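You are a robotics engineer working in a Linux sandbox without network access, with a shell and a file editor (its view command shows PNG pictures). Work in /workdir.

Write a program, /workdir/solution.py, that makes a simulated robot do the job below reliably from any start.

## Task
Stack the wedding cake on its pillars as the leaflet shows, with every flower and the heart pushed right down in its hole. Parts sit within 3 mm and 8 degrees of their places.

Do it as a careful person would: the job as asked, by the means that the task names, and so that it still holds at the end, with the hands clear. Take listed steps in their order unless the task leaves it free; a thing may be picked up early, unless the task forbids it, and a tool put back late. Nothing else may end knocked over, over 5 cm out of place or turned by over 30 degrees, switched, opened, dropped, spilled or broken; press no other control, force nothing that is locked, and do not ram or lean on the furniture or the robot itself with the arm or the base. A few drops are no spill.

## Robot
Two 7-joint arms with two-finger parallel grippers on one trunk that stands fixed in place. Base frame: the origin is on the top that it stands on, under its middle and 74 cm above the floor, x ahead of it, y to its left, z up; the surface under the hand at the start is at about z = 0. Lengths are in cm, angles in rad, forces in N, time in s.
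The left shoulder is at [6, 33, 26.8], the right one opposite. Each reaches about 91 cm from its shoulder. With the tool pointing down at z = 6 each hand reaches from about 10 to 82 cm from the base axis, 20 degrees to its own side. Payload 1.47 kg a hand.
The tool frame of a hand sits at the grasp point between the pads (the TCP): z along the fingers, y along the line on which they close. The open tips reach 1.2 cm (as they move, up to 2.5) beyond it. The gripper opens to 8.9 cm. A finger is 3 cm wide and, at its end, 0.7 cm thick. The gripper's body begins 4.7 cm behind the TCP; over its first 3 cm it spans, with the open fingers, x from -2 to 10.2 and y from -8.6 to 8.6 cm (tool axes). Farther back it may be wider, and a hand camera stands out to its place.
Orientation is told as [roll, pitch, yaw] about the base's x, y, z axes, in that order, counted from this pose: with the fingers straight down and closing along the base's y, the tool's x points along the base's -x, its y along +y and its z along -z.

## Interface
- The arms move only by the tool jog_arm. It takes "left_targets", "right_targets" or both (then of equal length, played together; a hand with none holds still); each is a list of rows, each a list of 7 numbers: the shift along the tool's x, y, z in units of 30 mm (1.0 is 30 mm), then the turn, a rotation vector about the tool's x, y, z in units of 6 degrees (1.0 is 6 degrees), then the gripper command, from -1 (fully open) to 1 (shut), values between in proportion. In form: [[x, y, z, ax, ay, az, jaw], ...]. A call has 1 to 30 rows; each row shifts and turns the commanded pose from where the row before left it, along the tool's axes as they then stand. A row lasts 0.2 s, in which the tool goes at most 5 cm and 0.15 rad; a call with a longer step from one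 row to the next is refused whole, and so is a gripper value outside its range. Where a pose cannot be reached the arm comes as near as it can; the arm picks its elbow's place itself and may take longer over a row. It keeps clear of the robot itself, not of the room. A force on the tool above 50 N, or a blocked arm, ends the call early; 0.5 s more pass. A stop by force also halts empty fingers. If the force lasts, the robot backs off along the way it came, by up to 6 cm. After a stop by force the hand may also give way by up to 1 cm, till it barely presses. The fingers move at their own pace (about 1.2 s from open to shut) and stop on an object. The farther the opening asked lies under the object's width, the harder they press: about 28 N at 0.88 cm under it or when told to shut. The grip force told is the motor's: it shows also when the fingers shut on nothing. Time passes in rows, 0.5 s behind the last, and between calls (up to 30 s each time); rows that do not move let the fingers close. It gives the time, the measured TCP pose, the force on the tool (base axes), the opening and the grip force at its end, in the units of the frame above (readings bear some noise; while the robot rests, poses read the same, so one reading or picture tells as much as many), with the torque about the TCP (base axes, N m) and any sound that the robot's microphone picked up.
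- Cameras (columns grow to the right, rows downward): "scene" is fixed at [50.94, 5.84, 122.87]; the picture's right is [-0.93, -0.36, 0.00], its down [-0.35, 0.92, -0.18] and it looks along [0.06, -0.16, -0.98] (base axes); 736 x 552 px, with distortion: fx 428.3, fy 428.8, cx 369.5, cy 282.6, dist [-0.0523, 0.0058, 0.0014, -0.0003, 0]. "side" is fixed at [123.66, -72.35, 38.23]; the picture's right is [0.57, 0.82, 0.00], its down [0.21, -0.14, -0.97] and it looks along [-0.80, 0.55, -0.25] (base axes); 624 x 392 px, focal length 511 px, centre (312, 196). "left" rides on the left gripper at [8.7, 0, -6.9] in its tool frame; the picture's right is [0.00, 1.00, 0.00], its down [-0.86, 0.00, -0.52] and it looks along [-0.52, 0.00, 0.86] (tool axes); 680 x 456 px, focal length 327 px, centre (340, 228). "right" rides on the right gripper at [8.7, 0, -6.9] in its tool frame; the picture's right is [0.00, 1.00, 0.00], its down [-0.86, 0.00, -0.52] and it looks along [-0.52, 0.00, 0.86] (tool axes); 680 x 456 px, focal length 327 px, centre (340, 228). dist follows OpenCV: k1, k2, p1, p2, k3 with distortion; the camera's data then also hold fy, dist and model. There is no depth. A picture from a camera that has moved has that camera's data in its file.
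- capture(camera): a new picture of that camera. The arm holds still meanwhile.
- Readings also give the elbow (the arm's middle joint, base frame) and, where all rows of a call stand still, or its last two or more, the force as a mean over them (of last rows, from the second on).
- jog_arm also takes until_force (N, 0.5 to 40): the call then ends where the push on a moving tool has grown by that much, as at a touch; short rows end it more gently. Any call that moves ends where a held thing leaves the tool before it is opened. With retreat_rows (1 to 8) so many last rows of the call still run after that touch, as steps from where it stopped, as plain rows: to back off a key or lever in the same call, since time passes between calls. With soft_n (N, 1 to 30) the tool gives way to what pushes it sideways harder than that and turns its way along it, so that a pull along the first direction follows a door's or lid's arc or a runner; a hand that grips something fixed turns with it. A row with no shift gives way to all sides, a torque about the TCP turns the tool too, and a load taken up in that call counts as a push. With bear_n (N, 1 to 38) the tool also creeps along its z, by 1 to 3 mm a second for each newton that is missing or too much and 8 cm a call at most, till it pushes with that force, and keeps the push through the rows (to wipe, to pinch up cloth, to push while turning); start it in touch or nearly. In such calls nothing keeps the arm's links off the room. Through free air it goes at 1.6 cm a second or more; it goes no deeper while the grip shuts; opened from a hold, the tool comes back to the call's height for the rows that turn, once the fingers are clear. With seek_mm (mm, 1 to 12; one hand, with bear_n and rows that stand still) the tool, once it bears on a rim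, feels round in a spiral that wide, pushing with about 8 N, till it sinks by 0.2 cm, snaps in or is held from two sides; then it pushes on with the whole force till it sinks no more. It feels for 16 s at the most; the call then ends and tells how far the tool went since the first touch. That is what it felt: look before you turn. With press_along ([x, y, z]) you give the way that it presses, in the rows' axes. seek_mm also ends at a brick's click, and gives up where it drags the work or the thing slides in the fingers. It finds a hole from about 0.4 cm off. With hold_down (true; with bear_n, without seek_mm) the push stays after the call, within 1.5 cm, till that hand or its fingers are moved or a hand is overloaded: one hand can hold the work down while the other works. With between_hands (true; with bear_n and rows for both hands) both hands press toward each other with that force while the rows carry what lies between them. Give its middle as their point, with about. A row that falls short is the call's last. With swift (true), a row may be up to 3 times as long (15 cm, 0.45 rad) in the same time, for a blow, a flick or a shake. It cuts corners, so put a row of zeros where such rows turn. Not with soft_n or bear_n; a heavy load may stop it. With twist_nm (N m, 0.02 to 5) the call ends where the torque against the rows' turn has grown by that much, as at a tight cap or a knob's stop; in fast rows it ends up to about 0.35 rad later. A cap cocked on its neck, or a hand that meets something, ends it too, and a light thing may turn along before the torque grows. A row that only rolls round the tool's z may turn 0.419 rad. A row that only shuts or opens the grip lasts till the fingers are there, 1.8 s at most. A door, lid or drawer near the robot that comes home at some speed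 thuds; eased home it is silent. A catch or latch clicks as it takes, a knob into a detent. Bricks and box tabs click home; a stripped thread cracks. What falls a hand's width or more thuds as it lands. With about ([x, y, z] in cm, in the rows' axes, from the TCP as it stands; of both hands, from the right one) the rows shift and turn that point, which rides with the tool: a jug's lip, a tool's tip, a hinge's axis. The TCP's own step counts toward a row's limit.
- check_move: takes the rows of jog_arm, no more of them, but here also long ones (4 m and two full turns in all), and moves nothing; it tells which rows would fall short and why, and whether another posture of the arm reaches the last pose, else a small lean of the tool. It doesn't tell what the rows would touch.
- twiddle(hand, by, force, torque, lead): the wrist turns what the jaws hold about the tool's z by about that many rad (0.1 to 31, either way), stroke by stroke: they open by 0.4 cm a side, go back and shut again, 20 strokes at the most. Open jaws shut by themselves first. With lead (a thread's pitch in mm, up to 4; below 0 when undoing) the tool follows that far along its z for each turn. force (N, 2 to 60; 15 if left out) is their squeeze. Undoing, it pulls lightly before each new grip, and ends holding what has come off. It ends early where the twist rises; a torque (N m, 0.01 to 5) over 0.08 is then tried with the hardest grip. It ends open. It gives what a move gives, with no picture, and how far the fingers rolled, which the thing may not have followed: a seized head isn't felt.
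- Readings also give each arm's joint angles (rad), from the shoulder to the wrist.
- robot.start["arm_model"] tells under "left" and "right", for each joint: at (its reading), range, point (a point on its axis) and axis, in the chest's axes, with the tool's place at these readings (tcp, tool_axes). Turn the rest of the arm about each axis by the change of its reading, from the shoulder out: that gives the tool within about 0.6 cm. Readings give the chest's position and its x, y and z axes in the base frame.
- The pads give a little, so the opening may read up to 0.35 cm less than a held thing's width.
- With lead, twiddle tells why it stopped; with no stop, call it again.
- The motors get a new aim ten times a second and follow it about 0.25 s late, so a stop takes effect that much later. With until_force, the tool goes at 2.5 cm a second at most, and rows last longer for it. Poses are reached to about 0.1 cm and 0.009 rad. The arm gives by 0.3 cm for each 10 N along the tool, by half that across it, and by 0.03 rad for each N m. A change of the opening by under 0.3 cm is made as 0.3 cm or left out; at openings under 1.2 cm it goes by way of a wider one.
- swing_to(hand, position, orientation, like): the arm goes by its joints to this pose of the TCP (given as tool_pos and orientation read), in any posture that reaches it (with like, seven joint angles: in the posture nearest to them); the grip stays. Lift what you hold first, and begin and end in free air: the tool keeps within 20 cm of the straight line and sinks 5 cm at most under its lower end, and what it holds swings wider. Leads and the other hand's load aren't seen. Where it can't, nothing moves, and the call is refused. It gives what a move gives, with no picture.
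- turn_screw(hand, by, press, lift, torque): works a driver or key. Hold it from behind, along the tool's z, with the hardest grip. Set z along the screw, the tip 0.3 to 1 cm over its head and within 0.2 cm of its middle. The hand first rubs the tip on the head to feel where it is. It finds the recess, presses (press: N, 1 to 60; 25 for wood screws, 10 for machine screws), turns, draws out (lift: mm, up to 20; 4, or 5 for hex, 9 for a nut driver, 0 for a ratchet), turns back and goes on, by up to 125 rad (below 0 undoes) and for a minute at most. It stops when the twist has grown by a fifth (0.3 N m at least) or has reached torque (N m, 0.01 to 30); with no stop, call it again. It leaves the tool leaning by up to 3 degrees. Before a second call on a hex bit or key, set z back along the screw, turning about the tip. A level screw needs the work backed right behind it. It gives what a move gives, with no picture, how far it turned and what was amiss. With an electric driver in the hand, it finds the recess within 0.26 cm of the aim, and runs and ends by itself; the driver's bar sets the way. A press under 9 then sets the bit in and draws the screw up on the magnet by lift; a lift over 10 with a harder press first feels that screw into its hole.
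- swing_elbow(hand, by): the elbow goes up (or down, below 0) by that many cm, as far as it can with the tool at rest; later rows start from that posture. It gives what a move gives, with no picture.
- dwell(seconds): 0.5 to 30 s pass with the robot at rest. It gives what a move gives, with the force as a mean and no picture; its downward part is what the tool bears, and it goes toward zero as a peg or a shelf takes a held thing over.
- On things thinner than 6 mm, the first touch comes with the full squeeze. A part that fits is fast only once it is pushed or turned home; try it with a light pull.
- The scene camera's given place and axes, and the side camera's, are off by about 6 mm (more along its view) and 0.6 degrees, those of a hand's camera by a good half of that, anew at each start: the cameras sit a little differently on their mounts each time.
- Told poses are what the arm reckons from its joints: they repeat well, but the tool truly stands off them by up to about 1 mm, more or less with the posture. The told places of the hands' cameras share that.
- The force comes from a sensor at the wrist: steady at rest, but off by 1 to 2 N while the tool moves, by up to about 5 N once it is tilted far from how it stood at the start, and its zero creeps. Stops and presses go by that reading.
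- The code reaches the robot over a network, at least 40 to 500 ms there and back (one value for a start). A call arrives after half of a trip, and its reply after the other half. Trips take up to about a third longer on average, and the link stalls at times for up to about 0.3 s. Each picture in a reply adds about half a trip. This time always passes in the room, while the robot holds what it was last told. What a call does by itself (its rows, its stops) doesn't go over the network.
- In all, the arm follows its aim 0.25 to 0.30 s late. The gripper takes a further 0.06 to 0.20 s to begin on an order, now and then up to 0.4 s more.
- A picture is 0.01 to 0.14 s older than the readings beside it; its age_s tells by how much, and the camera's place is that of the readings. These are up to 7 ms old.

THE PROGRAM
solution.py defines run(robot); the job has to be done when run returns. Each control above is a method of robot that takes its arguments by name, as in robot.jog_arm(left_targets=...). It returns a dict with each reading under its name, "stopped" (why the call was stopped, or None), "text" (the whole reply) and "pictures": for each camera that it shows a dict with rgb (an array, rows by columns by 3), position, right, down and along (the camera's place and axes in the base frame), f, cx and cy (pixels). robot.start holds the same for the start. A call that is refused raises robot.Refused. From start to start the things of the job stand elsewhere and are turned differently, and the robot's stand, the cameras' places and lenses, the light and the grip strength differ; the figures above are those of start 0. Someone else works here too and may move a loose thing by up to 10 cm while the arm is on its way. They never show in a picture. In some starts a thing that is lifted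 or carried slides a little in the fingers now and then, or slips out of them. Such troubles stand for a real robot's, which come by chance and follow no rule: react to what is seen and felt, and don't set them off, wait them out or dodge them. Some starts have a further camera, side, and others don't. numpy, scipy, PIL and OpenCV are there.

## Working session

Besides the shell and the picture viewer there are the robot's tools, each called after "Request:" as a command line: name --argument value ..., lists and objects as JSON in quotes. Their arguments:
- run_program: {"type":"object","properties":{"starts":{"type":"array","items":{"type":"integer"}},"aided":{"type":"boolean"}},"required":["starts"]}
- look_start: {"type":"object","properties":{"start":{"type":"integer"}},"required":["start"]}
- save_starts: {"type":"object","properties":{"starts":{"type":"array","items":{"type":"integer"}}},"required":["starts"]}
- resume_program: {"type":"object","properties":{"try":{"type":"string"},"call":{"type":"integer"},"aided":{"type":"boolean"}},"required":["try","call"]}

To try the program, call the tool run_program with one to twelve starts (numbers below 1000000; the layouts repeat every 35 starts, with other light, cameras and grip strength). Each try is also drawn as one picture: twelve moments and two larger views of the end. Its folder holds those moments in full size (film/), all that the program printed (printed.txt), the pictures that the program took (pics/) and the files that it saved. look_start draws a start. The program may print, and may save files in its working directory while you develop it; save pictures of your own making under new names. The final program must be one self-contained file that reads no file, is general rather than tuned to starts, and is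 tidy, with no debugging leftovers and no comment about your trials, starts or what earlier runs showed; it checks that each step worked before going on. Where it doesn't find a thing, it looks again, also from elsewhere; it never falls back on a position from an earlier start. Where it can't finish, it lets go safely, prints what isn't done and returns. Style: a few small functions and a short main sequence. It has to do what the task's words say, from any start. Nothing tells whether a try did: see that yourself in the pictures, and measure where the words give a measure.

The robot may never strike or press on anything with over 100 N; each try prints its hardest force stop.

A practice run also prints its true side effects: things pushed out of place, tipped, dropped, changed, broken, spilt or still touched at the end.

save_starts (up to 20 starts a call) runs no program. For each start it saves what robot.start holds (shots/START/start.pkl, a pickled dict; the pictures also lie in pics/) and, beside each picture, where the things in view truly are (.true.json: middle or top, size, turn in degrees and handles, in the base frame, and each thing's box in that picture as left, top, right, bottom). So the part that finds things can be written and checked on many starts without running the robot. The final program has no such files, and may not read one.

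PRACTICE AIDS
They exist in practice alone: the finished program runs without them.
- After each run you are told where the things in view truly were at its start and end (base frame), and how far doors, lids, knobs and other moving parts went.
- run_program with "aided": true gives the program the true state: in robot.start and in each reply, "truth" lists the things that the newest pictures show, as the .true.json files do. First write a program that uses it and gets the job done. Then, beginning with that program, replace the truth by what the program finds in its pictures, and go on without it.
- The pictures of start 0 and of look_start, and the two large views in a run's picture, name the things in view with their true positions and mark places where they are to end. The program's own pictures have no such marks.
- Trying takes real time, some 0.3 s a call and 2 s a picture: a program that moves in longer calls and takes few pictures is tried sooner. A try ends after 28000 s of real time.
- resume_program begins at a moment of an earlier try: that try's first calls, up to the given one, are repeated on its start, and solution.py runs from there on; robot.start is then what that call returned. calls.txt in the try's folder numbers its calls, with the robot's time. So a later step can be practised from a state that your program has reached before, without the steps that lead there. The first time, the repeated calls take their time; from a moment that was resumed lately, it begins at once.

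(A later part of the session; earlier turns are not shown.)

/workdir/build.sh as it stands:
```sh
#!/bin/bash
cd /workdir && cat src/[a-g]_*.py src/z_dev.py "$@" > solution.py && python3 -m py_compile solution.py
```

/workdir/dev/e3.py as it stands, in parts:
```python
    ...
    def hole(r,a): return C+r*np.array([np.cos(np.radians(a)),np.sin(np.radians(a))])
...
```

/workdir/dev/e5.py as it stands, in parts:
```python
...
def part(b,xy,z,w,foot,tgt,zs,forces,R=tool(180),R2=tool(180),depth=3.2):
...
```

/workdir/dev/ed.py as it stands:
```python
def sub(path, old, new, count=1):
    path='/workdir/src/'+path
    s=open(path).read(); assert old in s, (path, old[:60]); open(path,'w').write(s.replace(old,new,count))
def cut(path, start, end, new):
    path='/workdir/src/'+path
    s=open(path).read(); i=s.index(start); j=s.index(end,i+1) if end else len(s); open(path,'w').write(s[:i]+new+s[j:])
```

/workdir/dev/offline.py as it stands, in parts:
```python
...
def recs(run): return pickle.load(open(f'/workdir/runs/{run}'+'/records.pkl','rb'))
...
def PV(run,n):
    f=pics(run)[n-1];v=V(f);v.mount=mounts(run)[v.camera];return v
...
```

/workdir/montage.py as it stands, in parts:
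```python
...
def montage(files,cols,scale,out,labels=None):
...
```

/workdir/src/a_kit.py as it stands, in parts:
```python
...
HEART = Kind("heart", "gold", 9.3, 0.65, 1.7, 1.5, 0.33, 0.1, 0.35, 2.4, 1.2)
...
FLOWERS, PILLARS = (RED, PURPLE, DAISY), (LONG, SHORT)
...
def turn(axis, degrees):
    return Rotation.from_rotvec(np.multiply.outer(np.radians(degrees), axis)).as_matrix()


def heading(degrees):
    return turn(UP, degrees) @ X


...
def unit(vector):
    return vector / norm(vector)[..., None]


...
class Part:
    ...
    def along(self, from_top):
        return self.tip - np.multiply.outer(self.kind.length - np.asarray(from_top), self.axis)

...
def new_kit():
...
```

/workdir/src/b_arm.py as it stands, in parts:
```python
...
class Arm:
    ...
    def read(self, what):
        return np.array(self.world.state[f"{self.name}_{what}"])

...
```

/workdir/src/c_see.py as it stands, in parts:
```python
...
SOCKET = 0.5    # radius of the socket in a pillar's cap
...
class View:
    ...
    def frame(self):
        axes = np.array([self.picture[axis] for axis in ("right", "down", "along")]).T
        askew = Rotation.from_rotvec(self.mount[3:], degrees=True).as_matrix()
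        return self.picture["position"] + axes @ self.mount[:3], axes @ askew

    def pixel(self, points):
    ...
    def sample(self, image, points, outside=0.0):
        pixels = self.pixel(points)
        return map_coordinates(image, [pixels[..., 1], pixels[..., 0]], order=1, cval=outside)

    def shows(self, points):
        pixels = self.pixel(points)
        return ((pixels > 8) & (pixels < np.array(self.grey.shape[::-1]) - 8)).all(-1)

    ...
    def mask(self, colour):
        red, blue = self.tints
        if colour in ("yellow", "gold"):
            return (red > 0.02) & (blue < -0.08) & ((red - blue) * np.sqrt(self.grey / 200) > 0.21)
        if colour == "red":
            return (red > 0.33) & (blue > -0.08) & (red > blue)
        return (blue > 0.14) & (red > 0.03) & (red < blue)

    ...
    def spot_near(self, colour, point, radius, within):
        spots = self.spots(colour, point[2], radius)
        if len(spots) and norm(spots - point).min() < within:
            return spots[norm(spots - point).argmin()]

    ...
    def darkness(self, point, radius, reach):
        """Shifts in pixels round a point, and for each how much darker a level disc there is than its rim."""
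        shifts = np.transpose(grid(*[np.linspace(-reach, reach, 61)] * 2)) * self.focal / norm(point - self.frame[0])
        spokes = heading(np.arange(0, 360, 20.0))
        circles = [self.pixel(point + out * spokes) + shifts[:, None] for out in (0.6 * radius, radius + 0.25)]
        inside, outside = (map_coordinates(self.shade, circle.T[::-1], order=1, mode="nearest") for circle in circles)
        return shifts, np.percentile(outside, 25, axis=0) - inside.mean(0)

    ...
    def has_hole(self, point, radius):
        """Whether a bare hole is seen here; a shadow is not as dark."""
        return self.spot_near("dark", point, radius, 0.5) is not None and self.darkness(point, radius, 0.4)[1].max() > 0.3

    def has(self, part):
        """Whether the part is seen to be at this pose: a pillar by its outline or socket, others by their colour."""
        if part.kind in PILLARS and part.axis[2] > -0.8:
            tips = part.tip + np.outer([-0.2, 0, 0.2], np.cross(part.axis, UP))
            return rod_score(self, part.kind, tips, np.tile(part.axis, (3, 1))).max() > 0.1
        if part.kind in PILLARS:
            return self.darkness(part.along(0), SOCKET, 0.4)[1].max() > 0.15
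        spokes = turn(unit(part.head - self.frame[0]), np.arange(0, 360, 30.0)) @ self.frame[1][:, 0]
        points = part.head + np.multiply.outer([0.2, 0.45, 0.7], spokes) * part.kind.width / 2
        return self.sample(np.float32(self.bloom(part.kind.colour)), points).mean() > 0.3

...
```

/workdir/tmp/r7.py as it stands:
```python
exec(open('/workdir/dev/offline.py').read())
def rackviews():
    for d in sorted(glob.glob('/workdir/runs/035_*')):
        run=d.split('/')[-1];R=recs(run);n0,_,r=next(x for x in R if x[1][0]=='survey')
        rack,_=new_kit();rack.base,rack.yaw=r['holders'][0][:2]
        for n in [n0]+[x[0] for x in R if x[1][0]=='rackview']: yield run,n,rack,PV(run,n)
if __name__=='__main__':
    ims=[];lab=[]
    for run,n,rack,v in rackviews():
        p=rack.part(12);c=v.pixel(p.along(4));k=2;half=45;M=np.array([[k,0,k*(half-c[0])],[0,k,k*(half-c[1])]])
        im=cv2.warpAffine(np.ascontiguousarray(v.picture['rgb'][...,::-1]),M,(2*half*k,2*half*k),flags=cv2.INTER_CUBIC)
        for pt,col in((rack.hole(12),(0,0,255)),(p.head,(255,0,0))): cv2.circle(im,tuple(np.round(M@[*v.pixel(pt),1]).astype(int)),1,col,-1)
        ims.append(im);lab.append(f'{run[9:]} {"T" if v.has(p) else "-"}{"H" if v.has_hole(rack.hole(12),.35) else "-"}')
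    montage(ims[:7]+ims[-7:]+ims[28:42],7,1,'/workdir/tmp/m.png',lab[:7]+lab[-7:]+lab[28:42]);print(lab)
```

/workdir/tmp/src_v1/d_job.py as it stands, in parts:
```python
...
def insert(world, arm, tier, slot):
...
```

```bash
cd /workdir && cat src/b_arm.py; cat dev/ends.py; cat tmp/q7.py; grep -n "has" dev/mock.py
```

```text
# ---------------------------------------------------------------- arms

FULL_GAP = 8.87
TOOL_DOWN = np.diag([-1.0, 1.0, -1.0])
CAMERA_AT = np.array([8.7, 0.0, -6.9])
CAMERA_SLANT = 31.1
SLACK = 1.2                 # how much wider than a part the fingers open
APART = 3.5                 # the robot keeps its arms about this far from each other
TALLEST = 29                # nothing on the table is higher than this before the cake is stacked
EMPTIED = "left the tool"   # a stop that may also come after letting go


def tool(yaw, tilt=0.0):
    """Fingers down, camera looking toward `yaw`; a positive tilt leans the fingers that way too."""
    return turn(UP, yaw) @ turn(Y, -np.asarray(tilt)) @ TOOL_DOWN


def tip_reach(gap):
    """How far the finger tips stand beyond the TCP."""
    return 5.5 * np.sqrt(1 - ((gap / 2 - 0.9) / 5.5) ** 2) - 3


def hand_balls(gap):
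    """The hand as balls (x, y, z, radius) in the tool's frame."""
    tip, balls = tip_reach(gap), []
    for side in (-1, 1):
        for back, out, radius, span in ((0.2, 0.2, 0.2, 1.3), (0.2, 0.5, 0.2, 1.3), (1.1, 0.4, 0.4, 1.1), (2.2, 0.7, 0.7, 0.8),
                                        (3.4, 1.0, 0.9, 0.7), (4.8, 1.7, 1.2, 0.5), (6.4, 2.2, 1.4, 0.5), (8.4, 2.4, 1.7, 0.4)):
            balls += [(x, side * (gap / 2 + out), tip - back, radius) for x in (-span, 0, span)]
        balls += [(0, side, -6.7, 2), (0, side * 3.2, -6.7, 2), (0, side * 2, -11, 3.5), (-4, side, -10.3, 2.1),
                  (-4, side, -13, 2.1), (7.9, side * 0.8, -8.2, 1.3), (9.4, side * 0.8, -7.4, 1.3)]
    return np.array(balls + [(5, 0, -10.5, 1.2), (0, 0, -15, 4.2), (0, 0, -20, 4.8), (0, 0, -25, 5.2)])


def lowest(rotations, balls):
    """How far below the TCP the balls reach, for each rotation of the tool."""
    return (balls[:, 3] - rotations[..., 2, :] @ balls[:, :3].T).max(-1)


def clearance(centres, radii, solids):
    """The least distance between the balls of each pose and the solids."""
    x, y, low, high, radius, half_x, half_y, yaw = np.array(solids, np.float32).T
    centres = centres.astype(np.float32)[..., None]
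    dx, dy, z = centres[..., 0, :] - x, centres[..., 1, :] - y, centres[..., 2, :]
    u = np.abs(dx * np.cos(yaw) + dy * np.sin(yaw)) - half_x
    v = np.abs(dy * np.cos(yaw) - dx * np.sin(yaw)) - half_y
    side = np.hypot(u.clip(0), v.clip(0)) + np.maximum(u, v).clip(None, 0) - radius
    level = np.maximum(low - z, z - high)
    distance = np.hypot(side.clip(0), level.clip(0)) + np.maximum(side, level).clip(None, 0)
    return (distance.min(-1) - radii).min(-1)


def screened(point, eyes, solids, beyond):
    """Whether something stands between a point and each eye, more than `beyond` away from the point."""
    return clearance(np.linspace(point + beyond * unit(eyes - point), eyes, 40, axis=-2), 0.5, solids) < 0


def hand_room(positions, rotations, gap, solids):
    balls = hand_balls(gap)
    return clearance(positions[:, None] + balls[:, :3] @ rotations.swapaxes(1, 2), balls[:, 3], solids)


def rows_between(start, goal, jaw, step, count=None):
    """The rows of jog_arm for a straight move."""
    (p0, r0), (p1, r1) = start, goal
    spin = Rotation.from_matrix(r0.T @ r1).as_rotvec(degrees=True)
    count = count or int(max(norm(p1 - p0) / step, norm(spin) / (2 * step))) + 1
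    frames = [r0 @ Rotation.from_rotvec(spin * k / count, degrees=True).as_matrix() for k in range(count)]
    return [[*map(float, frame.T @ (p1 - p0) / count / 3), *map(float, spin / count / 6), jaw] for frame in frames]


class Chain:
    """An arm's kinematics, for many postures at once."""

    def __init__(self, start, name):
        model, axes = start["arm_model"][name], np.array(start["chest axes"])
        self.zero = np.array(model["at"])
        self.points = np.array(model["point"]) @ axes + start["chest position"]
        self.axes = unit(np.array(model["axis"]) @ axes)
        self.tcp = np.array(model["tcp"]) @ axes + start["chest position"]
        self.frame = Rotation.from_matrix((np.array(model["tool_axes"]) @ axes).T).as_matrix()
        self.low, self.high = np.array(model["range"]).T + np.array([[0.05], [-0.05]])
        self.high[0] = 1.7      # the shoulder stays off the table's back panel
        self.low[3] = 0.3       # the elbow stays a little bent
        self.low[6], self.high[6] = -2.7, 2.7

    def forward(self, q):
        """Tool positions and rotations, and the joints' points and axes."""
        rotation, shift, points, axes = np.tile(np.eye(3), (len(q), 1, 1)), np.zeros((len(q), 3)), [], []
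        for point, axis, angle in zip(self.points, self.axes, (q - self.zero).T):
            points.append(rotation @ point + shift)
            axes.append(rotation @ axis)
            rotation = rotation @ turn(axis, np.degrees(angle))
            shift = points[-1] - rotation @ point
        return rotation @ self.tcp + shift, rotation @ self.frame, np.stack(points, 1), np.stack(axes, 1)

    def inverse(self, position, rotation, q, steps=30, elbow_up=0.0):
        """Postures near q for these poses, and whether each gets there."""
        for step in range(steps + 1):
            at, frame, points, axes = self.forward(q)
            error = np.c_[(position - at) / 30, Rotation.from_matrix(rotation @ frame.swapaxes(1, 2)).as_rotvec()]
            if step == steps:
                return q, norm(error) < 0.004
            jacobian = np.concatenate([np.cross(axes, at[:, None] - points) / 30, axes], 2)
            undo = jacobian @ np.linalg.inv(jacobian.swapaxes(1, 2) @ jacobian + 5e-4 * np.eye(6))
            wish = -q * [0, 0, 1, 0, 0.1, 0, 0] * elbow_up * (step < steps - 8)
            change = wish + np.einsum("nij,nj->ni", undo, error - np.einsum("nij,ni->nj", jacobian, wish))
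            q = np.clip(q + change / np.maximum(1, np.abs(change).max(1) / 0.4)[:, None], self.low, self.high)

    def postures(self, position, rotation, side):
        """The most natural posture for each pose, and its awkwardness (inf where there is none)."""
        swivel = side * np.radians(bearing(position - 24 * rotation[:, :, 2] - self.points[0]))
        seeds = np.array([[[q1, 0.1, 0, 1.6, q5, 1.2, q7] for q1 in swivel]
                          for q5, q7 in ((0, 0), (0, 2), (0, -2), (1.5, 0), (-1.5, 0))])
        count = len(seeds)
        q, reached = self.inverse(np.tile(position, (count, 1)), np.tile(rotation, (count, 1, 1)), seeds.reshape(-1, 7), 36, 0.5)
        elbow = (np.abs(q[:, 3] - 1.75) - 1.05).clip(0) * (1 + 4 * (q[:, 3] > 2))
        cost = np.abs(q[:, 2]) + 0.2 * np.abs(q[:, 4]) + (np.abs(q[:, 6]) - 1.8).clip(0) + elbow
        cost = np.where(reached, cost, np.inf).reshape(count, -1)
        return q.reshape(count, -1, 7)[cost.argmin(0), np.arange(len(position))], cost.min(0)


class Arm:
    """One arm: its readings, its moves, and the choice of poses that keep clear of things."""

    def __init__(self, world, name):
        self.world, self.name = world, name
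        self.side = 1 if name == "right" else -1
        self.chain = Chain(world.robot.start, name)
        self.shoulder = self.chain.points[0]
        self.pedestal = solid(self.shoulder, 0, self.shoulder[2] + 5 + APART, 6.2 + APART)
        self.asked = FULL_GAP
        self.load = None
        self.failed_grasps = []

    def read(self, what):
        return np.array(self.world.state[f"{self.name}_{what}"])

    @property
    def pose(self):
        return self.read("tool_pos"), Rotation.from_euler("xyz", self.read("orientation")).as_matrix() @ TOOL_DOWN

    @property
    def gap(self):
        return float(self.read("finger_gap"))

    @property
    def jaw(self):
        return float(np.clip(1 - 2 * self.asked / FULL_GAP, -1, 1))

    def facing(self, point):
        """The tool's yaw that leaves the wrist in the middle of its range at this point."""
        return bearing(self.shoulder - point)

    def body(self, q):
        """Centres and radii of the balls of hand, load and links in each posture."""
        position, rotation, points, _ = self.chain.forward(q)
        balls = np.r_[hand_balls(self.gap), self.load.balls()] if self.load else hand_balls(self.gap)
        links = np.concatenate([np.linspace(points[:, 3], points[:, 4], 5, axis=1), points[:, 2:3]], 1)
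        return (np.concatenate([position[:, None] + balls[:, :3] @ rotation.swapaxes(1, 2), links], 1),
                np.r_[balls[:, 3], np.full(6, 6.0)])

    def link_room(self, q, solids):
        centres, radii = self.body(q)
        return clearance(centres[:, -6:], radii[-6:], solids)

    def solids(self, q=None):
        """The arm, as it stands or in a posture, as something for the other arm to keep clear of."""
        (centres,), radii = self.body((self.read("joint angles") if q is None else q)[None])
        balls = [*zip(centres[radii > 0.75], radii[radii > 0.75] + APART), ((centres[-1] + self.shoulder) / 2, 7 + APART)]
        return [solid(at, at[2] - radius, at[2] + radius, radius) for at, radius in balls]

    def obstacles(self, without=None):
        other = self.world.other(self)
        return self.world.solids(without) + other.solids() + [other.pedestal]

    def choose(self, positions, rotations, costs, back, gap, solids, least=0.1, wanted=1.2):
        """The best of these poses, each entered from `back` above it: its index and entry posture."""
        best, order = (np.inf,), np.argsort(costs)[:np.isfinite(costs).sum()]
        for batch in np.split(order, range(50, len(order), 100)):
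            if not len(batch) or best[0] < costs[batch[0]] + 1:
                break
            room = np.min([hand_room(positions[batch] + up * UP, rotations[batch], gap, solids) for up in {0, back / 3, back}], 0)
            batch, room = batch[room > least], room[room > least]
            if len(batch):
                q, awkward = self.chain.postures(positions[batch], rotations[batch], self.side)
                links = self.link_room(q, solids)
                q, reached = self.chain.inverse(positions[batch] + back * UP, rotations[batch], q, 10)
                cramped = 2 * (wanted - np.minimum(room, links)).clip(0)
                total = np.where(reached & (links > 0), costs[batch] + awkward + cramped, np.inf)
                best = min(best, (total.min(), batch[total.argmin()], q[total.argmin()]), key=lambda option: option[0])
        if np.isinf(best[0]):
            raise Trouble(f"the {self.name} hand has no room or reach there")
        return best[1:]

    def detours(self, start, goal):
        """Postures above and around the direct way."""
        seeds = np.repeat(np.linspace(start, goal, 3), 4, 0)
        position, rotation, _, _ = self.chain.forward(seeds)
        raised, _ = self.chain.inverse(position + np.outer(np.tile([5, 11, 19, 30], 3), UP), rotation, seeds, 12)
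        high = [[q[0] + swivel, -0.5, 0, 1.7, 0, 1.5, q[6]] for q in (start, goal) for swivel in (0, -0.4)]
        aside = [q + [swivel, -0.15, 0, 0, 0, 0, 0] for q in (start, goal) for swivel in (-0.25, 0.25)]
        return np.clip([*raised, *high, *aside], self.chain.low, self.chain.high)

    def route(self, goal, refused):
        """The shortest list of postures that leads to `goal` clear of everything and of those refused."""
        start, solids, shares = self.read("joint angles"), self.obstacles() + self.world.unseen, np.linspace(0, 1, 21)
        detours = [q for q in self.detours(start, goal) if all(norm(q - other) > 0.25 for other in refused)]
        nodes = np.array([start, goal, *detours])
        room = clearance(*self.body(nodes), solids)

        @cache
        def tightness(a, b):
            spare = clearance(*self.body(np.linspace(nodes[a], nodes[b], len(shares))), solids)
            leaving, arriving = room[a] + 8 * shares if a == 0 else 9, room[b] + 8 * (1 - shares) if b == 1 else 9
            wanted = np.minimum(2.5, np.minimum(leaving, arriving))
            return 4 * (wanted - spare).max().clip(0) if spare.min() > min(room[a], room[b], 0.8) - 0.2 else np.inf

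        def length(path):
            return sum(0.5 + norm(nodes[a] - nodes[b]) for a, b in zip(path, path[1:]))

        best, free = (np.inf,), np.flatnonzero(room[2:] > 0.8) + 2
        for path in sorted(((0, *via, 1) for count in (0, 1, 2) for via in permutations(free, count)), key=length):
            if length(path) + tightness(*path[:2]) + tightness(*path[-2:]) * (len(path) > 2) < best[0]:
                best = min(best, (length(path) + sum(tightness(*leg) for leg in zip(path, path[1:])), path))
        if np.isinf(best[0]):
            raise Trouble(f"the {self.name} hand finds no clear way")
        return nodes[list(best[1][1:])]

    def move(self, control, **arguments):
        """Makes one moving call; tells why it stopped, if it did."""
        stopped = self.world.call(control, **arguments)["stopped"] or ""
        if self.load and self.gap < max(self.asked, 0) + 0.2:
            part, self.load = self.load.moved(*self.pose), None
            raise Slip(f"a {part.kind.name} slipped out of the hand")
        return stopped

    def creep(self, q):
        """Follows the tool's path to a posture near by in guarded steps; tells whether it got there."""
        positions, rotations, _, _ = self.chain.forward(np.linspace(self.read("joint angles"), q, 4)[1:])
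        log("CREEP", positions[-1].round(), say=True)
        return not any(self.jog(*pose, until_force=8) or norm(self.pose[0] - pose[0]) > 1 for pose in zip(positions, rotations))

    def swing(self, q, pose=None, splits=2):
        """Goes to a posture by the joints, in parts if the robot refuses the whole; tells whether it got there."""
        position, rotation = pose or [value[0] for value in self.chain.forward(q[None])[:2]]
        angles = Rotation.from_matrix(rotation @ TOOL_DOWN).as_euler("xyz").tolist()
        for _ in range(2):
            try:
                stopped = self.move("swing_to", hand=self.name, position=position.tolist(), orientation=angles, like=q.tolist())
            except Refusal:
                halfway = (q + self.read("joint angles")) / 2
                return self.swing(halfway, None, splits - 1) and self.swing(q, pose, splits - 1) if splits else self.creep(q)
            if EMPTIED not in stopped:
                break
        if stopped and norm(self.pose[0] - position) > 1:
            raise Trouble(f"the {self.name} arm was stopped on its way")
        return True

    def travel(self, position, rotation, q):
        """Goes to a pose round whatever is in the way."""
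        refused = []
        while norm(self.pose[0] - position) > 0.3 or norm(q - self.read("joint angles")) > 0.1:
            *vias, goal = self.route(q, refused)
            blocked = next((via for via in vias if not self.swing(via)), None)
            if blocked is None and self.swing(goal, (position, rotation)):
                return
            refused.append(goal if blocked is None else blocked)
            if len(refused) > 2:
                raise Trouble(f"the {self.name} arm cannot swing there")

    def jog(self, position, rotation=None, step=2.5, **guard):
        """Moves straight; tells whether it met something."""
        for _ in range(4):
            rows = rows_between(self.pose, (position, self.pose[1] if rotation is None else rotation), self.jaw, step)
            stopped = self.move("jog_arm", **{f"{self.name}_targets": rows[:30]}, **guard)
            if EMPTIED not in stopped and (stopped or len(rows) <= 30):
                break
        return bool(stopped)

    def rise(self, by):
        self.jog(self.pose[0] + by * UP)

    def lift(self):
        """Goes straight up, out from between whatever it stands beside."""
        position = self.pose[0]
        if position[2] < TALLEST + 6 and self.jog(np.array([*position[:2], TALLEST + 7]), until_force=8):
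            raise Trouble(f"the {self.name} hand meets something on its way up")

    def fingers(self, gap):
        if abs(gap - self.asked) > 0.15:
            self.asked = gap
            while EMPTIED in self.move("jog_arm", **{f"{self.name}_targets": [[0.0] * 6 + [self.jaw]]}):
                pass

    def let_go(self, rise):
        self.load = None
        self.fingers(self.gap + SLACK)
        self.rise(rise)

    def aim_camera(self, at, distance, yaw, pitch, hole=None):
        """Brings the hand's camera to look at a point, as nearly as it can from the way asked and with `hole` in sight."""
        off_yaw, off_pitch, farther = grid(range(-90, 91, 15), (0, -12, 12, 25), (0, 6, 14))
        rotations, solids = tool(yaw + off_yaw, 90 - pitch - off_pitch - CAMERA_SLANT), self.obstacles()
        sights = rotations @ turn(Y, -CAMERA_SLANT) @ UP
        eyes = at - sights * (distance + farther)[:, None]
        costs = np.abs(off_yaw) / 30 + np.abs(off_pitch) / 15 + farther / 8 + 2 * screened(at, at - sights * distance, solids, 4)
        if hole is not None:
            costs += 4 * self.world.hides(hole, eyes)
        positions = eyes - rotations @ CAMERA_AT
        best, q = self.choose(positions, rotations, costs, 0, self.gap, solids, 2, 3.5)
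        self.travel(positions[best], rotations[best], q)

    def look(self, at, distance, twist=0, pitch=85):
        self.aim_camera(at, distance, self.facing(at) + twist, pitch)
        return self.world.capture(self.name)

    def park(self):
        """Goes up and out to its own side."""
        at, rotation = self.shoulder + [34, -self.side * 3, 12], tool(180)
        self.travel(at, rotation, self.chain.postures(at[None], rotation[None], self.side)[0][0])


import sys,glob,re,cv2,numpy as np
sys.path[:0]=['/workdir','/workdir/dev']
from show import pics
from montage import montage
ims=[];lab=[]
for d in sorted(glob.glob(f'/workdir/runs/{sys.argv[1]}_*')):
    run=d.split('/')[-1]
    c=[l.split() for l in open(d+'/calls.txt') if l[0].isdigit()]
    s=''.join(x[3][0] if x[3]!='check_move' else 'k' for x in c)
    print(run[9:],len(s),'printed:',open(d+'/printed.txt').read().strip() if glob.glob(d+'/printed.txt') else '','| again',[m.start() for m in re.finditer(r'(?<=s)cc(?=s)',s)],'pushes',''.join(str(len(m.group(1))) for m in re.finditer(r'scc(j+)',s)))
    P=pics(run);left=[f for f in P if 'left' in f][-1]
    ims.append(np.vstack([cv2.imread(P[-1])[110:340,220:460],cv2.imread(left)[120:290,220:460]]));lab.append(run[9:])
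montage(ims,6,1.0,'/workdir/tmp/m.png',lab)
import sys
exec(open('/workdir/dev/mock.py').read().split("if __name__")[0])
for i in map(int,sys.argv[1:]):
    lines,r,t=mock(i)
    v=[l.split() for l in lines if ' view ' in l]
    extra=sum(x[3]!='0' for x in v); skipped=sum(x[2]=='left' and x[3]=='0' and x[4]!='2' for x in v)
    print(i,f'sim {r.t:.0f} cpu {t:.0f} least {r.least:.1f} extra {extra} skipped {skipped}',r.notes[:2],[l[:150] for l in lines if any(k in l for k in('RETRY','TROUBLE','CRASH','unusable'))],flush=True)
83:    View.has=lambda s,p:p.kind is not HEART or p.tip[2]<20;View.coloured=lambda s,p:1.;View.line_up=lambda s,h,r:True
```

```bash
cd /workdir && python3 - <<'E'
import sys
sys.path.insert(0,'dev')
from ed import sub
sub('src/c_see.py','''        """Whether a bare hole is seen here; a shadow is not as dark."""
        return self.spot_near("dark", point, radius, 0.5) is not None and self.darkness(point, radius, 0.4)[1].max() > 0.3
''','''        """Whether a bare hole is seen here; a shadow is not as dark, and the heart's collar is golden."""
        collar = self.sample(np.float32(self.mask("gold")), point + (radius + 0.2) * heading(np.arange(0, 360, 20.0))).any()
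        dark = self.spot_near("dark", point, radius, 0.5) is not None and self.darkness(point, radius, 0.4)[1].max() > 0.3
        return dark and not collar
''')
sub('src/c_see.py','''        spokes = turn(unit(part.head - self.frame[0]), np.arange(0, 360, 30.0)) @ self.frame[1][:, 0]
''','''        if part.kind is HEART:
            gold = cv2.dilate(np.float32(self.mask("gold")), np.ones((5, 5)))
            if self.sample(gold, part.along(np.linspace(0.5, 6.8, 20))).mean() > 0.45:
                return True
        spokes = turn(unit(part.head - self.frame[0]), np.arange(0, 360, 30.0)) @ self.frame[1][:, 0]
''')
E
./build.sh && cat > tmp/r9.py <<'E'
exec(open('/workdir/tmp/r7.py').read().split("if __name__")[0])
stats={};ims=[];lab=[]
for run,n,rack,v in rackviews():
    empty=set(range(16))-set(next(x for x in recs(run) if x[1][0]=='survey')[2]['holders'][0][3])-{12}
    for k in range(16):
        h,b=bool(v.has(rack.part(k))),bool(v.has_hole(rack.hole(k),rack.slots[k][0].hole))
        key=(rack.slots[k][0].name,'EMPTY' if k in empty else 'there',h,b);stats[key]=stats.get(key,0)+1
        if (k not in empty and b and not h) or (k in empty and (h or not b)):
            p=rack.part(k);c=v.pixel(rack.hole(k));s=3;half=50;M=np.array([[s,0,s*(half-c[0])],[0,s,s*(half-c[1])]])
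            im=cv2.warpAffine(np.ascontiguousarray(v.picture['rgb'][...,::-1]),M,(2*half*s,2*half*s),flags=cv2.INTER_CUBIC)
            for pt,col in((rack.hole(k),(0,0,255)),(p.along(0),(255,0,0))): cv2.circle(im,tuple(np.round(M@[*v.pixel(pt),1]).astype(int)),2,col,-1)
            ims.append(im);lab.append(f'{run[9:]} n{n} k{k} {h} {b}')
for k in sorted(stats): print(k,stats[k])
if ims: montage(ims,4,1,'/workdir/tmp/m.png',lab)
print(lab)
E
python3 tmp/r9.py
```

```text
('daisy', 'EMPTY', False, True) 70
('daisy', 'there', False, False) 5
('daisy', 'there', True, False) 92
('daisy', 'there', True, True) 1
('heart', 'there', False, False) 14
('heart', 'there', False, True) 5
('heart', 'there', True, False) 26
('heart', 'there', True, True) 11
('large rose', 'there', True, False) 168
('long pillar', 'there', False, False) 20
('long pillar', 'there', True, False) 135
('long pillar', 'there', True, True) 13
('short pillar', 'there', False, False) 14
('short pillar', 'there', False, True) 1
('short pillar', 'there', True, False) 130
('short pillar', 'there', True, True) 23
('small rose', 'there', True, False) 168
['560016 n12 k12 False True', '560016 n16 k12 False True', '65424 n12 k12 False True', '65424 n14 k12 False True', '749389 n16 k8 False True', '883560 n14 k12 False True']Traceback (most recent call last):
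  File "<stdin>", line 4, in <module>
  File "/workdir/dev/ed.py", line 3, in sub
    s=open(path).read(); assert old in s, (path, old[:60]); open(path,'w').write(s.replace(old,new,count))
      ~~~~^^^^^^
FileNotFoundError: [Errno 2] No such file or directory: '/workdir/src/src/c_see.py'
```

```bash
cd /workdir && python3 - <<'E'
import sys
sys.path.insert(0,'dev')
from ed import sub
sub('c_see.py','''        """Whether a bare hole is seen here; a shadow is not as dark."""
        return self.spot_near("dark", point, radius, 0.5) is not None and self.darkness(point, radius, 0.4)[1].max() > 0.3
''','''        """Whether a bare hole is seen here; a shadow is not as dark, and the heart's collar is golden."""
        collar = self.sample(np.float32(self.mask("gold")), point + (radius + 0.2) * heading(np.arange(0, 360, 20.0))).any()
        dark = self.spot_near("dark", point, radius, 0.5) is not None and self.darkness(point, radius, 0.4)[1].max() > 0.3
        return dark and not collar
''')
sub('c_see.py','''        spokes = turn(unit(part.head - self.frame[0]), np.arange(0, 360, 30.0)) @ self.frame[1][:, 0]
''','''        if part.kind is HEART:
            gold = cv2.dilate(np.float32(self.mask("gold")), np.ones((5, 5)))
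            if self.sample(gold, part.along(np.linspace(0.5, 6.8, 20))).mean() > 0.45:
                return True
        spokes = turn(unit(part.head - self.frame[0]), np.arange(0, 360, 30.0)) @ self.frame[1][:, 0]
''')
E
./build.sh && python3 tmp/r9.py
```

```text
('daisy', 'EMPTY', False, True) 70
('daisy', 'there', False, False) 5
('daisy', 'there', True, False) 93
('heart', 'there', True, False) 56
('large rose', 'there', True, False) 168
('long pillar', 'there', False, False) 20
('long pillar', 'there', True, False) 135
('long pillar', 'there', True, True) 13
('short pillar', 'there', False, False) 14
('short pillar', 'there', False, True) 1
('short pillar', 'there', True, False) 130
('short pillar', 'there', True, True) 23
('small rose', 'there', True, False) 168
['749389 n16 k8 False True']
```

View /workdir/tmp/m.png

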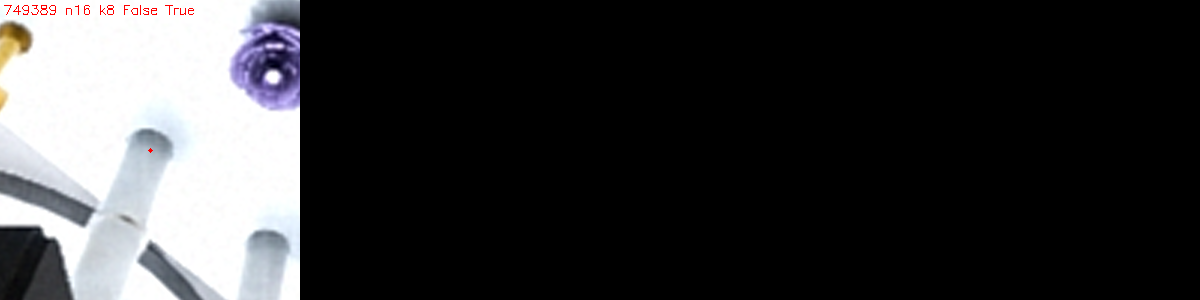

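```bash
cd /workdir && cat > tmp/r10.py <<'E'
exec(open('/workdir/tmp/r7.py').read().split("if __name__")[0])
feet=[];nh=[]
for run,n,rack,v in rackviews():
    for k in range(16):
        kind=rack.slots[k][0]
        if kind in PILLARS:
            p=rack.part(k);h=v.has(p);b=v.has_hole(rack.hole(k),kind.hole)
            if b: feet.append((v.darkness(rack.hole(k),kind.hole,.4)[1].max(),h,v.shows(p.along(0))))
            if not h: nh.append((run[9:],n,k,v.pixel(p.along(0)).round().tolist(),round(v.darkness(p.along(0), SOCKET, 0.4)[1].max(),2)))
print('feet',np.round(sorted(feet),2).tolist())
print('not had',nh)
bare=[]
for d in sorted(glob.glob('/workdir/runs/035_*')):
    run=d.split('/')[-1];n0,_,r=next(x for x in recs(run) if x[1][0]=='survey');_,T=new_kit()
    for t,h in zip(T,r['holders'][1:]): t.base,t.yaw=h[:2]
    for n,t in zip(range(n0-6,n0),(T[0],T[1],T[1],T[2],T[0],T[0])):
        v=PV(run,n)
        for k in range(len(t.slots)):
            kind=t.slots[k][0];bare.append((kind in PILLARS,v.darkness(t.hole(k),kind.hole,.4)[1].max(),v.has_hole(t.hole(k),kind.hole)))
bare=np.array(bare)
for p in (0,1): print(p,(bare[:,0]==p).sum(),np.percentile(bare[bare[:,0]==p,1],[0,3,10,50,90]).round(2),bare[bare[:,0]==p,2].mean())
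E
python3 tmp/r10.py
```

```text
feet [[0.3100000023841858, 1.0, 1.0], [0.3100000023841858, 1.0, 1.0], [0.3100000023841858, 1.0, 1.0], [0.3100000023841858, 1.0, 1.0], [0.3100000023841858, 1.0, 1.0], [0.3199999928474426, 1.0, 1.0], [0.3199999928474426, 1.0, 1.0], [0.3199999928474426, 1.0, 1.0], [0.33000001311302185, 1.0, 1.0], [0.3400000035762787, 1.0, 1.0], [0.3400000035762787, 1.0, 1.0], [0.3400000035762787, 1.0, 1.0], [0.3499999940395355, 1.0, 1.0], [0.3499999940395355, 1.0, 1.0], [0.3499999940395355, 1.0, 1.0], [0.3499999940395355, 1.0, 1.0], [0.36000001430511475, 1.0, 1.0], [0.36000001430511475, 1.0, 1.0], [0.3700000047683716, 0.0, 1.0], [0.3700000047683716, 1.0, 1.0], [0.3700000047683716, 1.0, 1.0], [0.3799999952316284, 1.0, 1.0], [0.38999998569488525, 1.0, 1.0], [0.38999998569488525, 1.0, 1.0], [0.38999998569488525, 1.0, 1.0], [0.38999998569488525, 1.0, 1.0], [0.4000000059604645, 1.0, 1.0], [0.4000000059604645, 1.0, 1.0], [0.4000000059604645, 1.0, 1.0], [0.4000000059604645, 1.0, 1.0], [0.4099999964237213, 1.0, 1.0], [0.4099999964237213, 1.0, 1.0], [0.4099999964237213, 1.0, 1.0], [0.41999998688697815, 1.0, 1.0], [0.41999998688697815, 1.0, 1.0], [0.41999998688697815, 1.0, 1.0], [0.4399999976158142, 1.0, 1.0]]
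not had [('350021', 14, 0, [207.0, 363.0], -0.0), ('350021', 14, 3, [485.0, 375.0], 0.0), ('350021', 18, 0, [515.0, 305.0], -0.12), ('420021', 12, 8, [211.0, 301.0], -0.11), ('420021', 14, 0, [207.0, 359.0], -0.03), ('420021', 14, 3, [487.0, 371.0], 0.0), ('420021', 16, 3, [531.0, 310.0], 0.08), ('420021', 17, 1, [221.0, 336.0], -0.05), ('420021', 18, 0, [516.0, 303.0], -0.08), ('560016', 12, 2, [473.0, 309.0], -0.02), ('560016', 13, 1, [470.0, 305.0], 0.08), ('560016', 14, 3, [492.0, 366.0], 0.03), ('560021', 12, 2, [464.0, 318.0], -0.01), ('560021', 14, 0, [201.0, 362.0], -0.02), ('560021', 14, 3, [482.0, 375.0], 0.02), ('560021', 18, 0, [511.0, 309.0], -0.24), ('65424', 12, 2, [464.0, 312.0], -0.01), ('65424', 13, 1, [461.0, 308.0], -0.01), ('65424', 14, 0, [203.0, 360.0], -0.04), ('65424', 14, 3, [479.0, 369.0], -0.01), ('749389', 12, 8, [215.0, 288.0], 0.08), ('749389', 14, 0, [218.0, 361.0], -0.01), ('749389', 14, 3, [486.0, 369.0], 0.02), ('749389', 15, 8, [267.0, 157.0], 0.14), ('749389', 16, 8, [231.0, 329.0], -0.07), ('749389', 17, 1, [230.0, 340.0], -0.01), ('749389', 18, 0, [512.0, 305.0], -0.25), ('883560', 12, 2, [466.0, 313.0], 0.1), ('883560', 13, 1, [460.0, 315.0], -0.04), ('883560', 14, 0, [201.0, 365.0], -0.09), ('883560', 14, 3, [479.0, 376.0], -0.01), ('961506', 12, 2, [466.0, 316.0], -0.02), ('961506', 13, 1, [463.0, 313.0], -0.04), ('961506', 14, 0, [199.0, 366.0], -0.1), ('961506', 14, 3, [480.0, 378.0], -0.0)]
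0 152 [0.46 0.64 0.71 0.96 1.66] 1.0
1 120 [0.5  0.67 0.71 1.04 1.85] 1.0
```

```bash
cd /workdir && python3 - <<'E'
import sys
sys.path.insert(0,'dev')
from ed import sub
sub('c_see.py','self.darkness(point, radius, 0.4)[1].max() > 0.3\n        return dark','self.darkness(point, radius, 0.4)[1].max() > 0.45\n        return dark')
E
./build.sh && python3 tmp/r9.py && (export OMP_NUM_THREADS=1 OPENBLAS_NUM_THREADS=1; time (echo 21 10 16 9 23 30 0 1 2 3 4 5 6 7 8 11 12 13 14 15 17 18 19 20 22 24 25 26 27 28 29 31 32 33 34 | xargs -n3 -P2 python3 tmp/q7.py > tmp/mock_all.txt 2>&1); cat tmp/mock_all.txt)
```

```text
('daisy', 'EMPTY', False, True) 70
('daisy', 'there', False, False) 5
('daisy', 'there', True, False) 93
('heart', 'there', True, False) 56
('large rose', 'there', True, False) 168
('long pillar', 'there', False, False) 20
('long pillar', 'there', True, False) 148
('short pillar', 'there', False, False) 15
('short pillar', 'there', True, False) 153
('small rose', 'there', True, False) 168
[]
Still running in the background as job /tmp/bash_jobs.1000/13f1c7172b88 (pid 2720).
```

```bash
cd /workdir; cat tmp/mock_all.txt; ls /tmp/bash_jobs.1000/13f1c7172b88; pgrep -af q7.py
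```

```text
21 sim 622 cpu 45 least 5.9 extra 0 skipped 0 [] []
9 sim 608 cpu 45 least 4.8 extra 0 skipped 0 [] []
23 sim 625 cpu 48 least 6.6 extra 0 skipped 0 [] []
10 sim 627 cpu 51 least 4.8 extra 0 skipped 0 [] []
16 sim 621 cpu 41 least 4.8 extra 0 skipped 0 [] []
30 sim 628 cpu 56 least 6.1 extra 0 skipped 0 [] []
0 sim 612 cpu 50 least 6.6 extra 0 skipped 0 [] []
3 sim 650 cpu 50 least 3.1 extra 0 skipped 0 [] []
1 sim 608 cpu 42 least 4.7 extra 0 skipped 0 [] []
4 sim 611 cpu 47 least 6.6 extra 0 skipped 0 [] []
2 sim 613 cpu 48 least 6.6 extra 0 skipped 0 [] []
5 sim 624 cpu 55 least 4.8 extra 0 skipped 0 [] []
6 sim 624 cpu 55 least 4.8 extra 0 skipped 0 [] []
11 sim 615 cpu 50 least 4.8 extra 0 skipped 0 [] []
7 sim 617 cpu 52 least 4.8 extra 0 skipped 0 [] []
12 sim 620 cpu 46 least 5.3 extra 0 skipped 0 [] []
8 sim 610 cpu 42 least 6.1 extra 0 skipped 0 [] []
13 sim 611 cpu 47 least 4.8 extra 0 skipped 0 [] []
14 sim 610 cpu 42 least 4.8 extra 0 skipped 0 [] []
18 sim 611 cpu 38 least 4.8 extra 0 skipped 0 [] []
15 sim 617 cpu 42 least 5.4 extra 0 skipped 0 [] []
19 sim 606 cpu 39 least 4.8 extra 0 skipped 0 [] []
17 sim 616 cpu 38 least 6.6 extra 0 skipped 0 [] []
20 sim 611 cpu 37 least 4.7 extra 0 skipped 0 [] []
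22 sim 605 cpu 37 least 4.8 extra 0 skipped 0 [] []
26 sim 606 cpu 37 least 4.8 extra 0 skipped 0 [] []
24 sim 606 cpu 36 least 6.6 extra 0 skipped 0 [] []
27 sim 604 cpu 36 least 4.8 extra 0 skipped 0 [] []
25 sim 602 cpu 39 least 4.8 extra 0 skipped 0 [] []
28 sim 608 cpu 38 least 4.8 extra 0 skipped 0 [] []
29 sim 611 cpu 38 least 4.8 extra 0 skipped 0 [] []
33 sim 607 cpu 41 least 4.8 extra 0 skipped 0 [] []
31 sim 616 cpu 39 least 4.8 extra 0 skipped 0 [] []
34 sim 612 cpu 50 least 4.8 extra 0 skipped 0 [] []
32 sim 612 cpu 42 least 4.8 extra 0 skipped 0 [] []
pid
rc
stderr
stdout
waiter
```

```bash
cd /workdir && python3 dev/release.py && cp solution.py tmp/release_036.py && wc solution.py && grep -n "log(\|record\|pickle\|open(" solution.py; python3 -m pyflakes solution.py 2>&1 | head; python3 - <<'E'
import glob,random,re
used={int(re.search(r'start(\d+)',d).group(1)) for d in glob.glob('/workdir/runs/*_start*')}|{int(d.split('/')[-1]) for d in glob.glob('/workdir/shots/*') if d.split('/')[-1].isdigit()}
from collections import Counter
c=Counter(int(re.search(r'start(\d+)',d).group(1))%35 for d in glob.glob('/workdir/runs/02[89]_start*')+glob.glob('/workdir/runs/030_start*'))
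print(len(used),sorted(c.items()))
random.seed(36)
out={}
for L in range(35):
    while True:
        s=35*random.randrange(1000,28000)+L
        if s not in used: break
    out[L]=s
print(out)
E
```

```text
long pick 23
unused def run
long route 24
1609 lines; over 130: 0 over 140: 0 max 130 | log False []
 1608 10412 81917 solution.py
538:        self.shade = np.log(self.grey + 10)
575:        logs = np.log(self.rgb + 10)
python3.13: No module named pyflakes
150 [(0, 1), (1, 1), (3, 2), (4, 1), (7, 1), (9, 1), (11, 1), (13, 1), (14, 1), (17, 1), (19, 1), (20, 2), (21, 1), (22, 2), (23, 1), (26, 2), (27, 1), (30, 3), (31, 2), (32, 1), (33, 1)]
{0: 411950, 1: 101921, 2: 58907, 3: 954068, 4: 940909, 5: 361240, 6: 125131, 7: 35462, 8: 611318, 9: 754084, 10: 237380, 11: 319001, 12: 343992, 13: 872738, 14: 783174, 15: 530895, 16: 453056, 17: 677337, 18: 342458, 19: 657494, 20: 124165, 21: 695786, 22: 502762, 23: 596983, 24: 482254, 25: 431295, 26: 902396, 27: 959517, 28: 488768, 29: 314049, 30: 484675, 31: 227286, 32: 176607, 33: 624678, 34: 605464}
```

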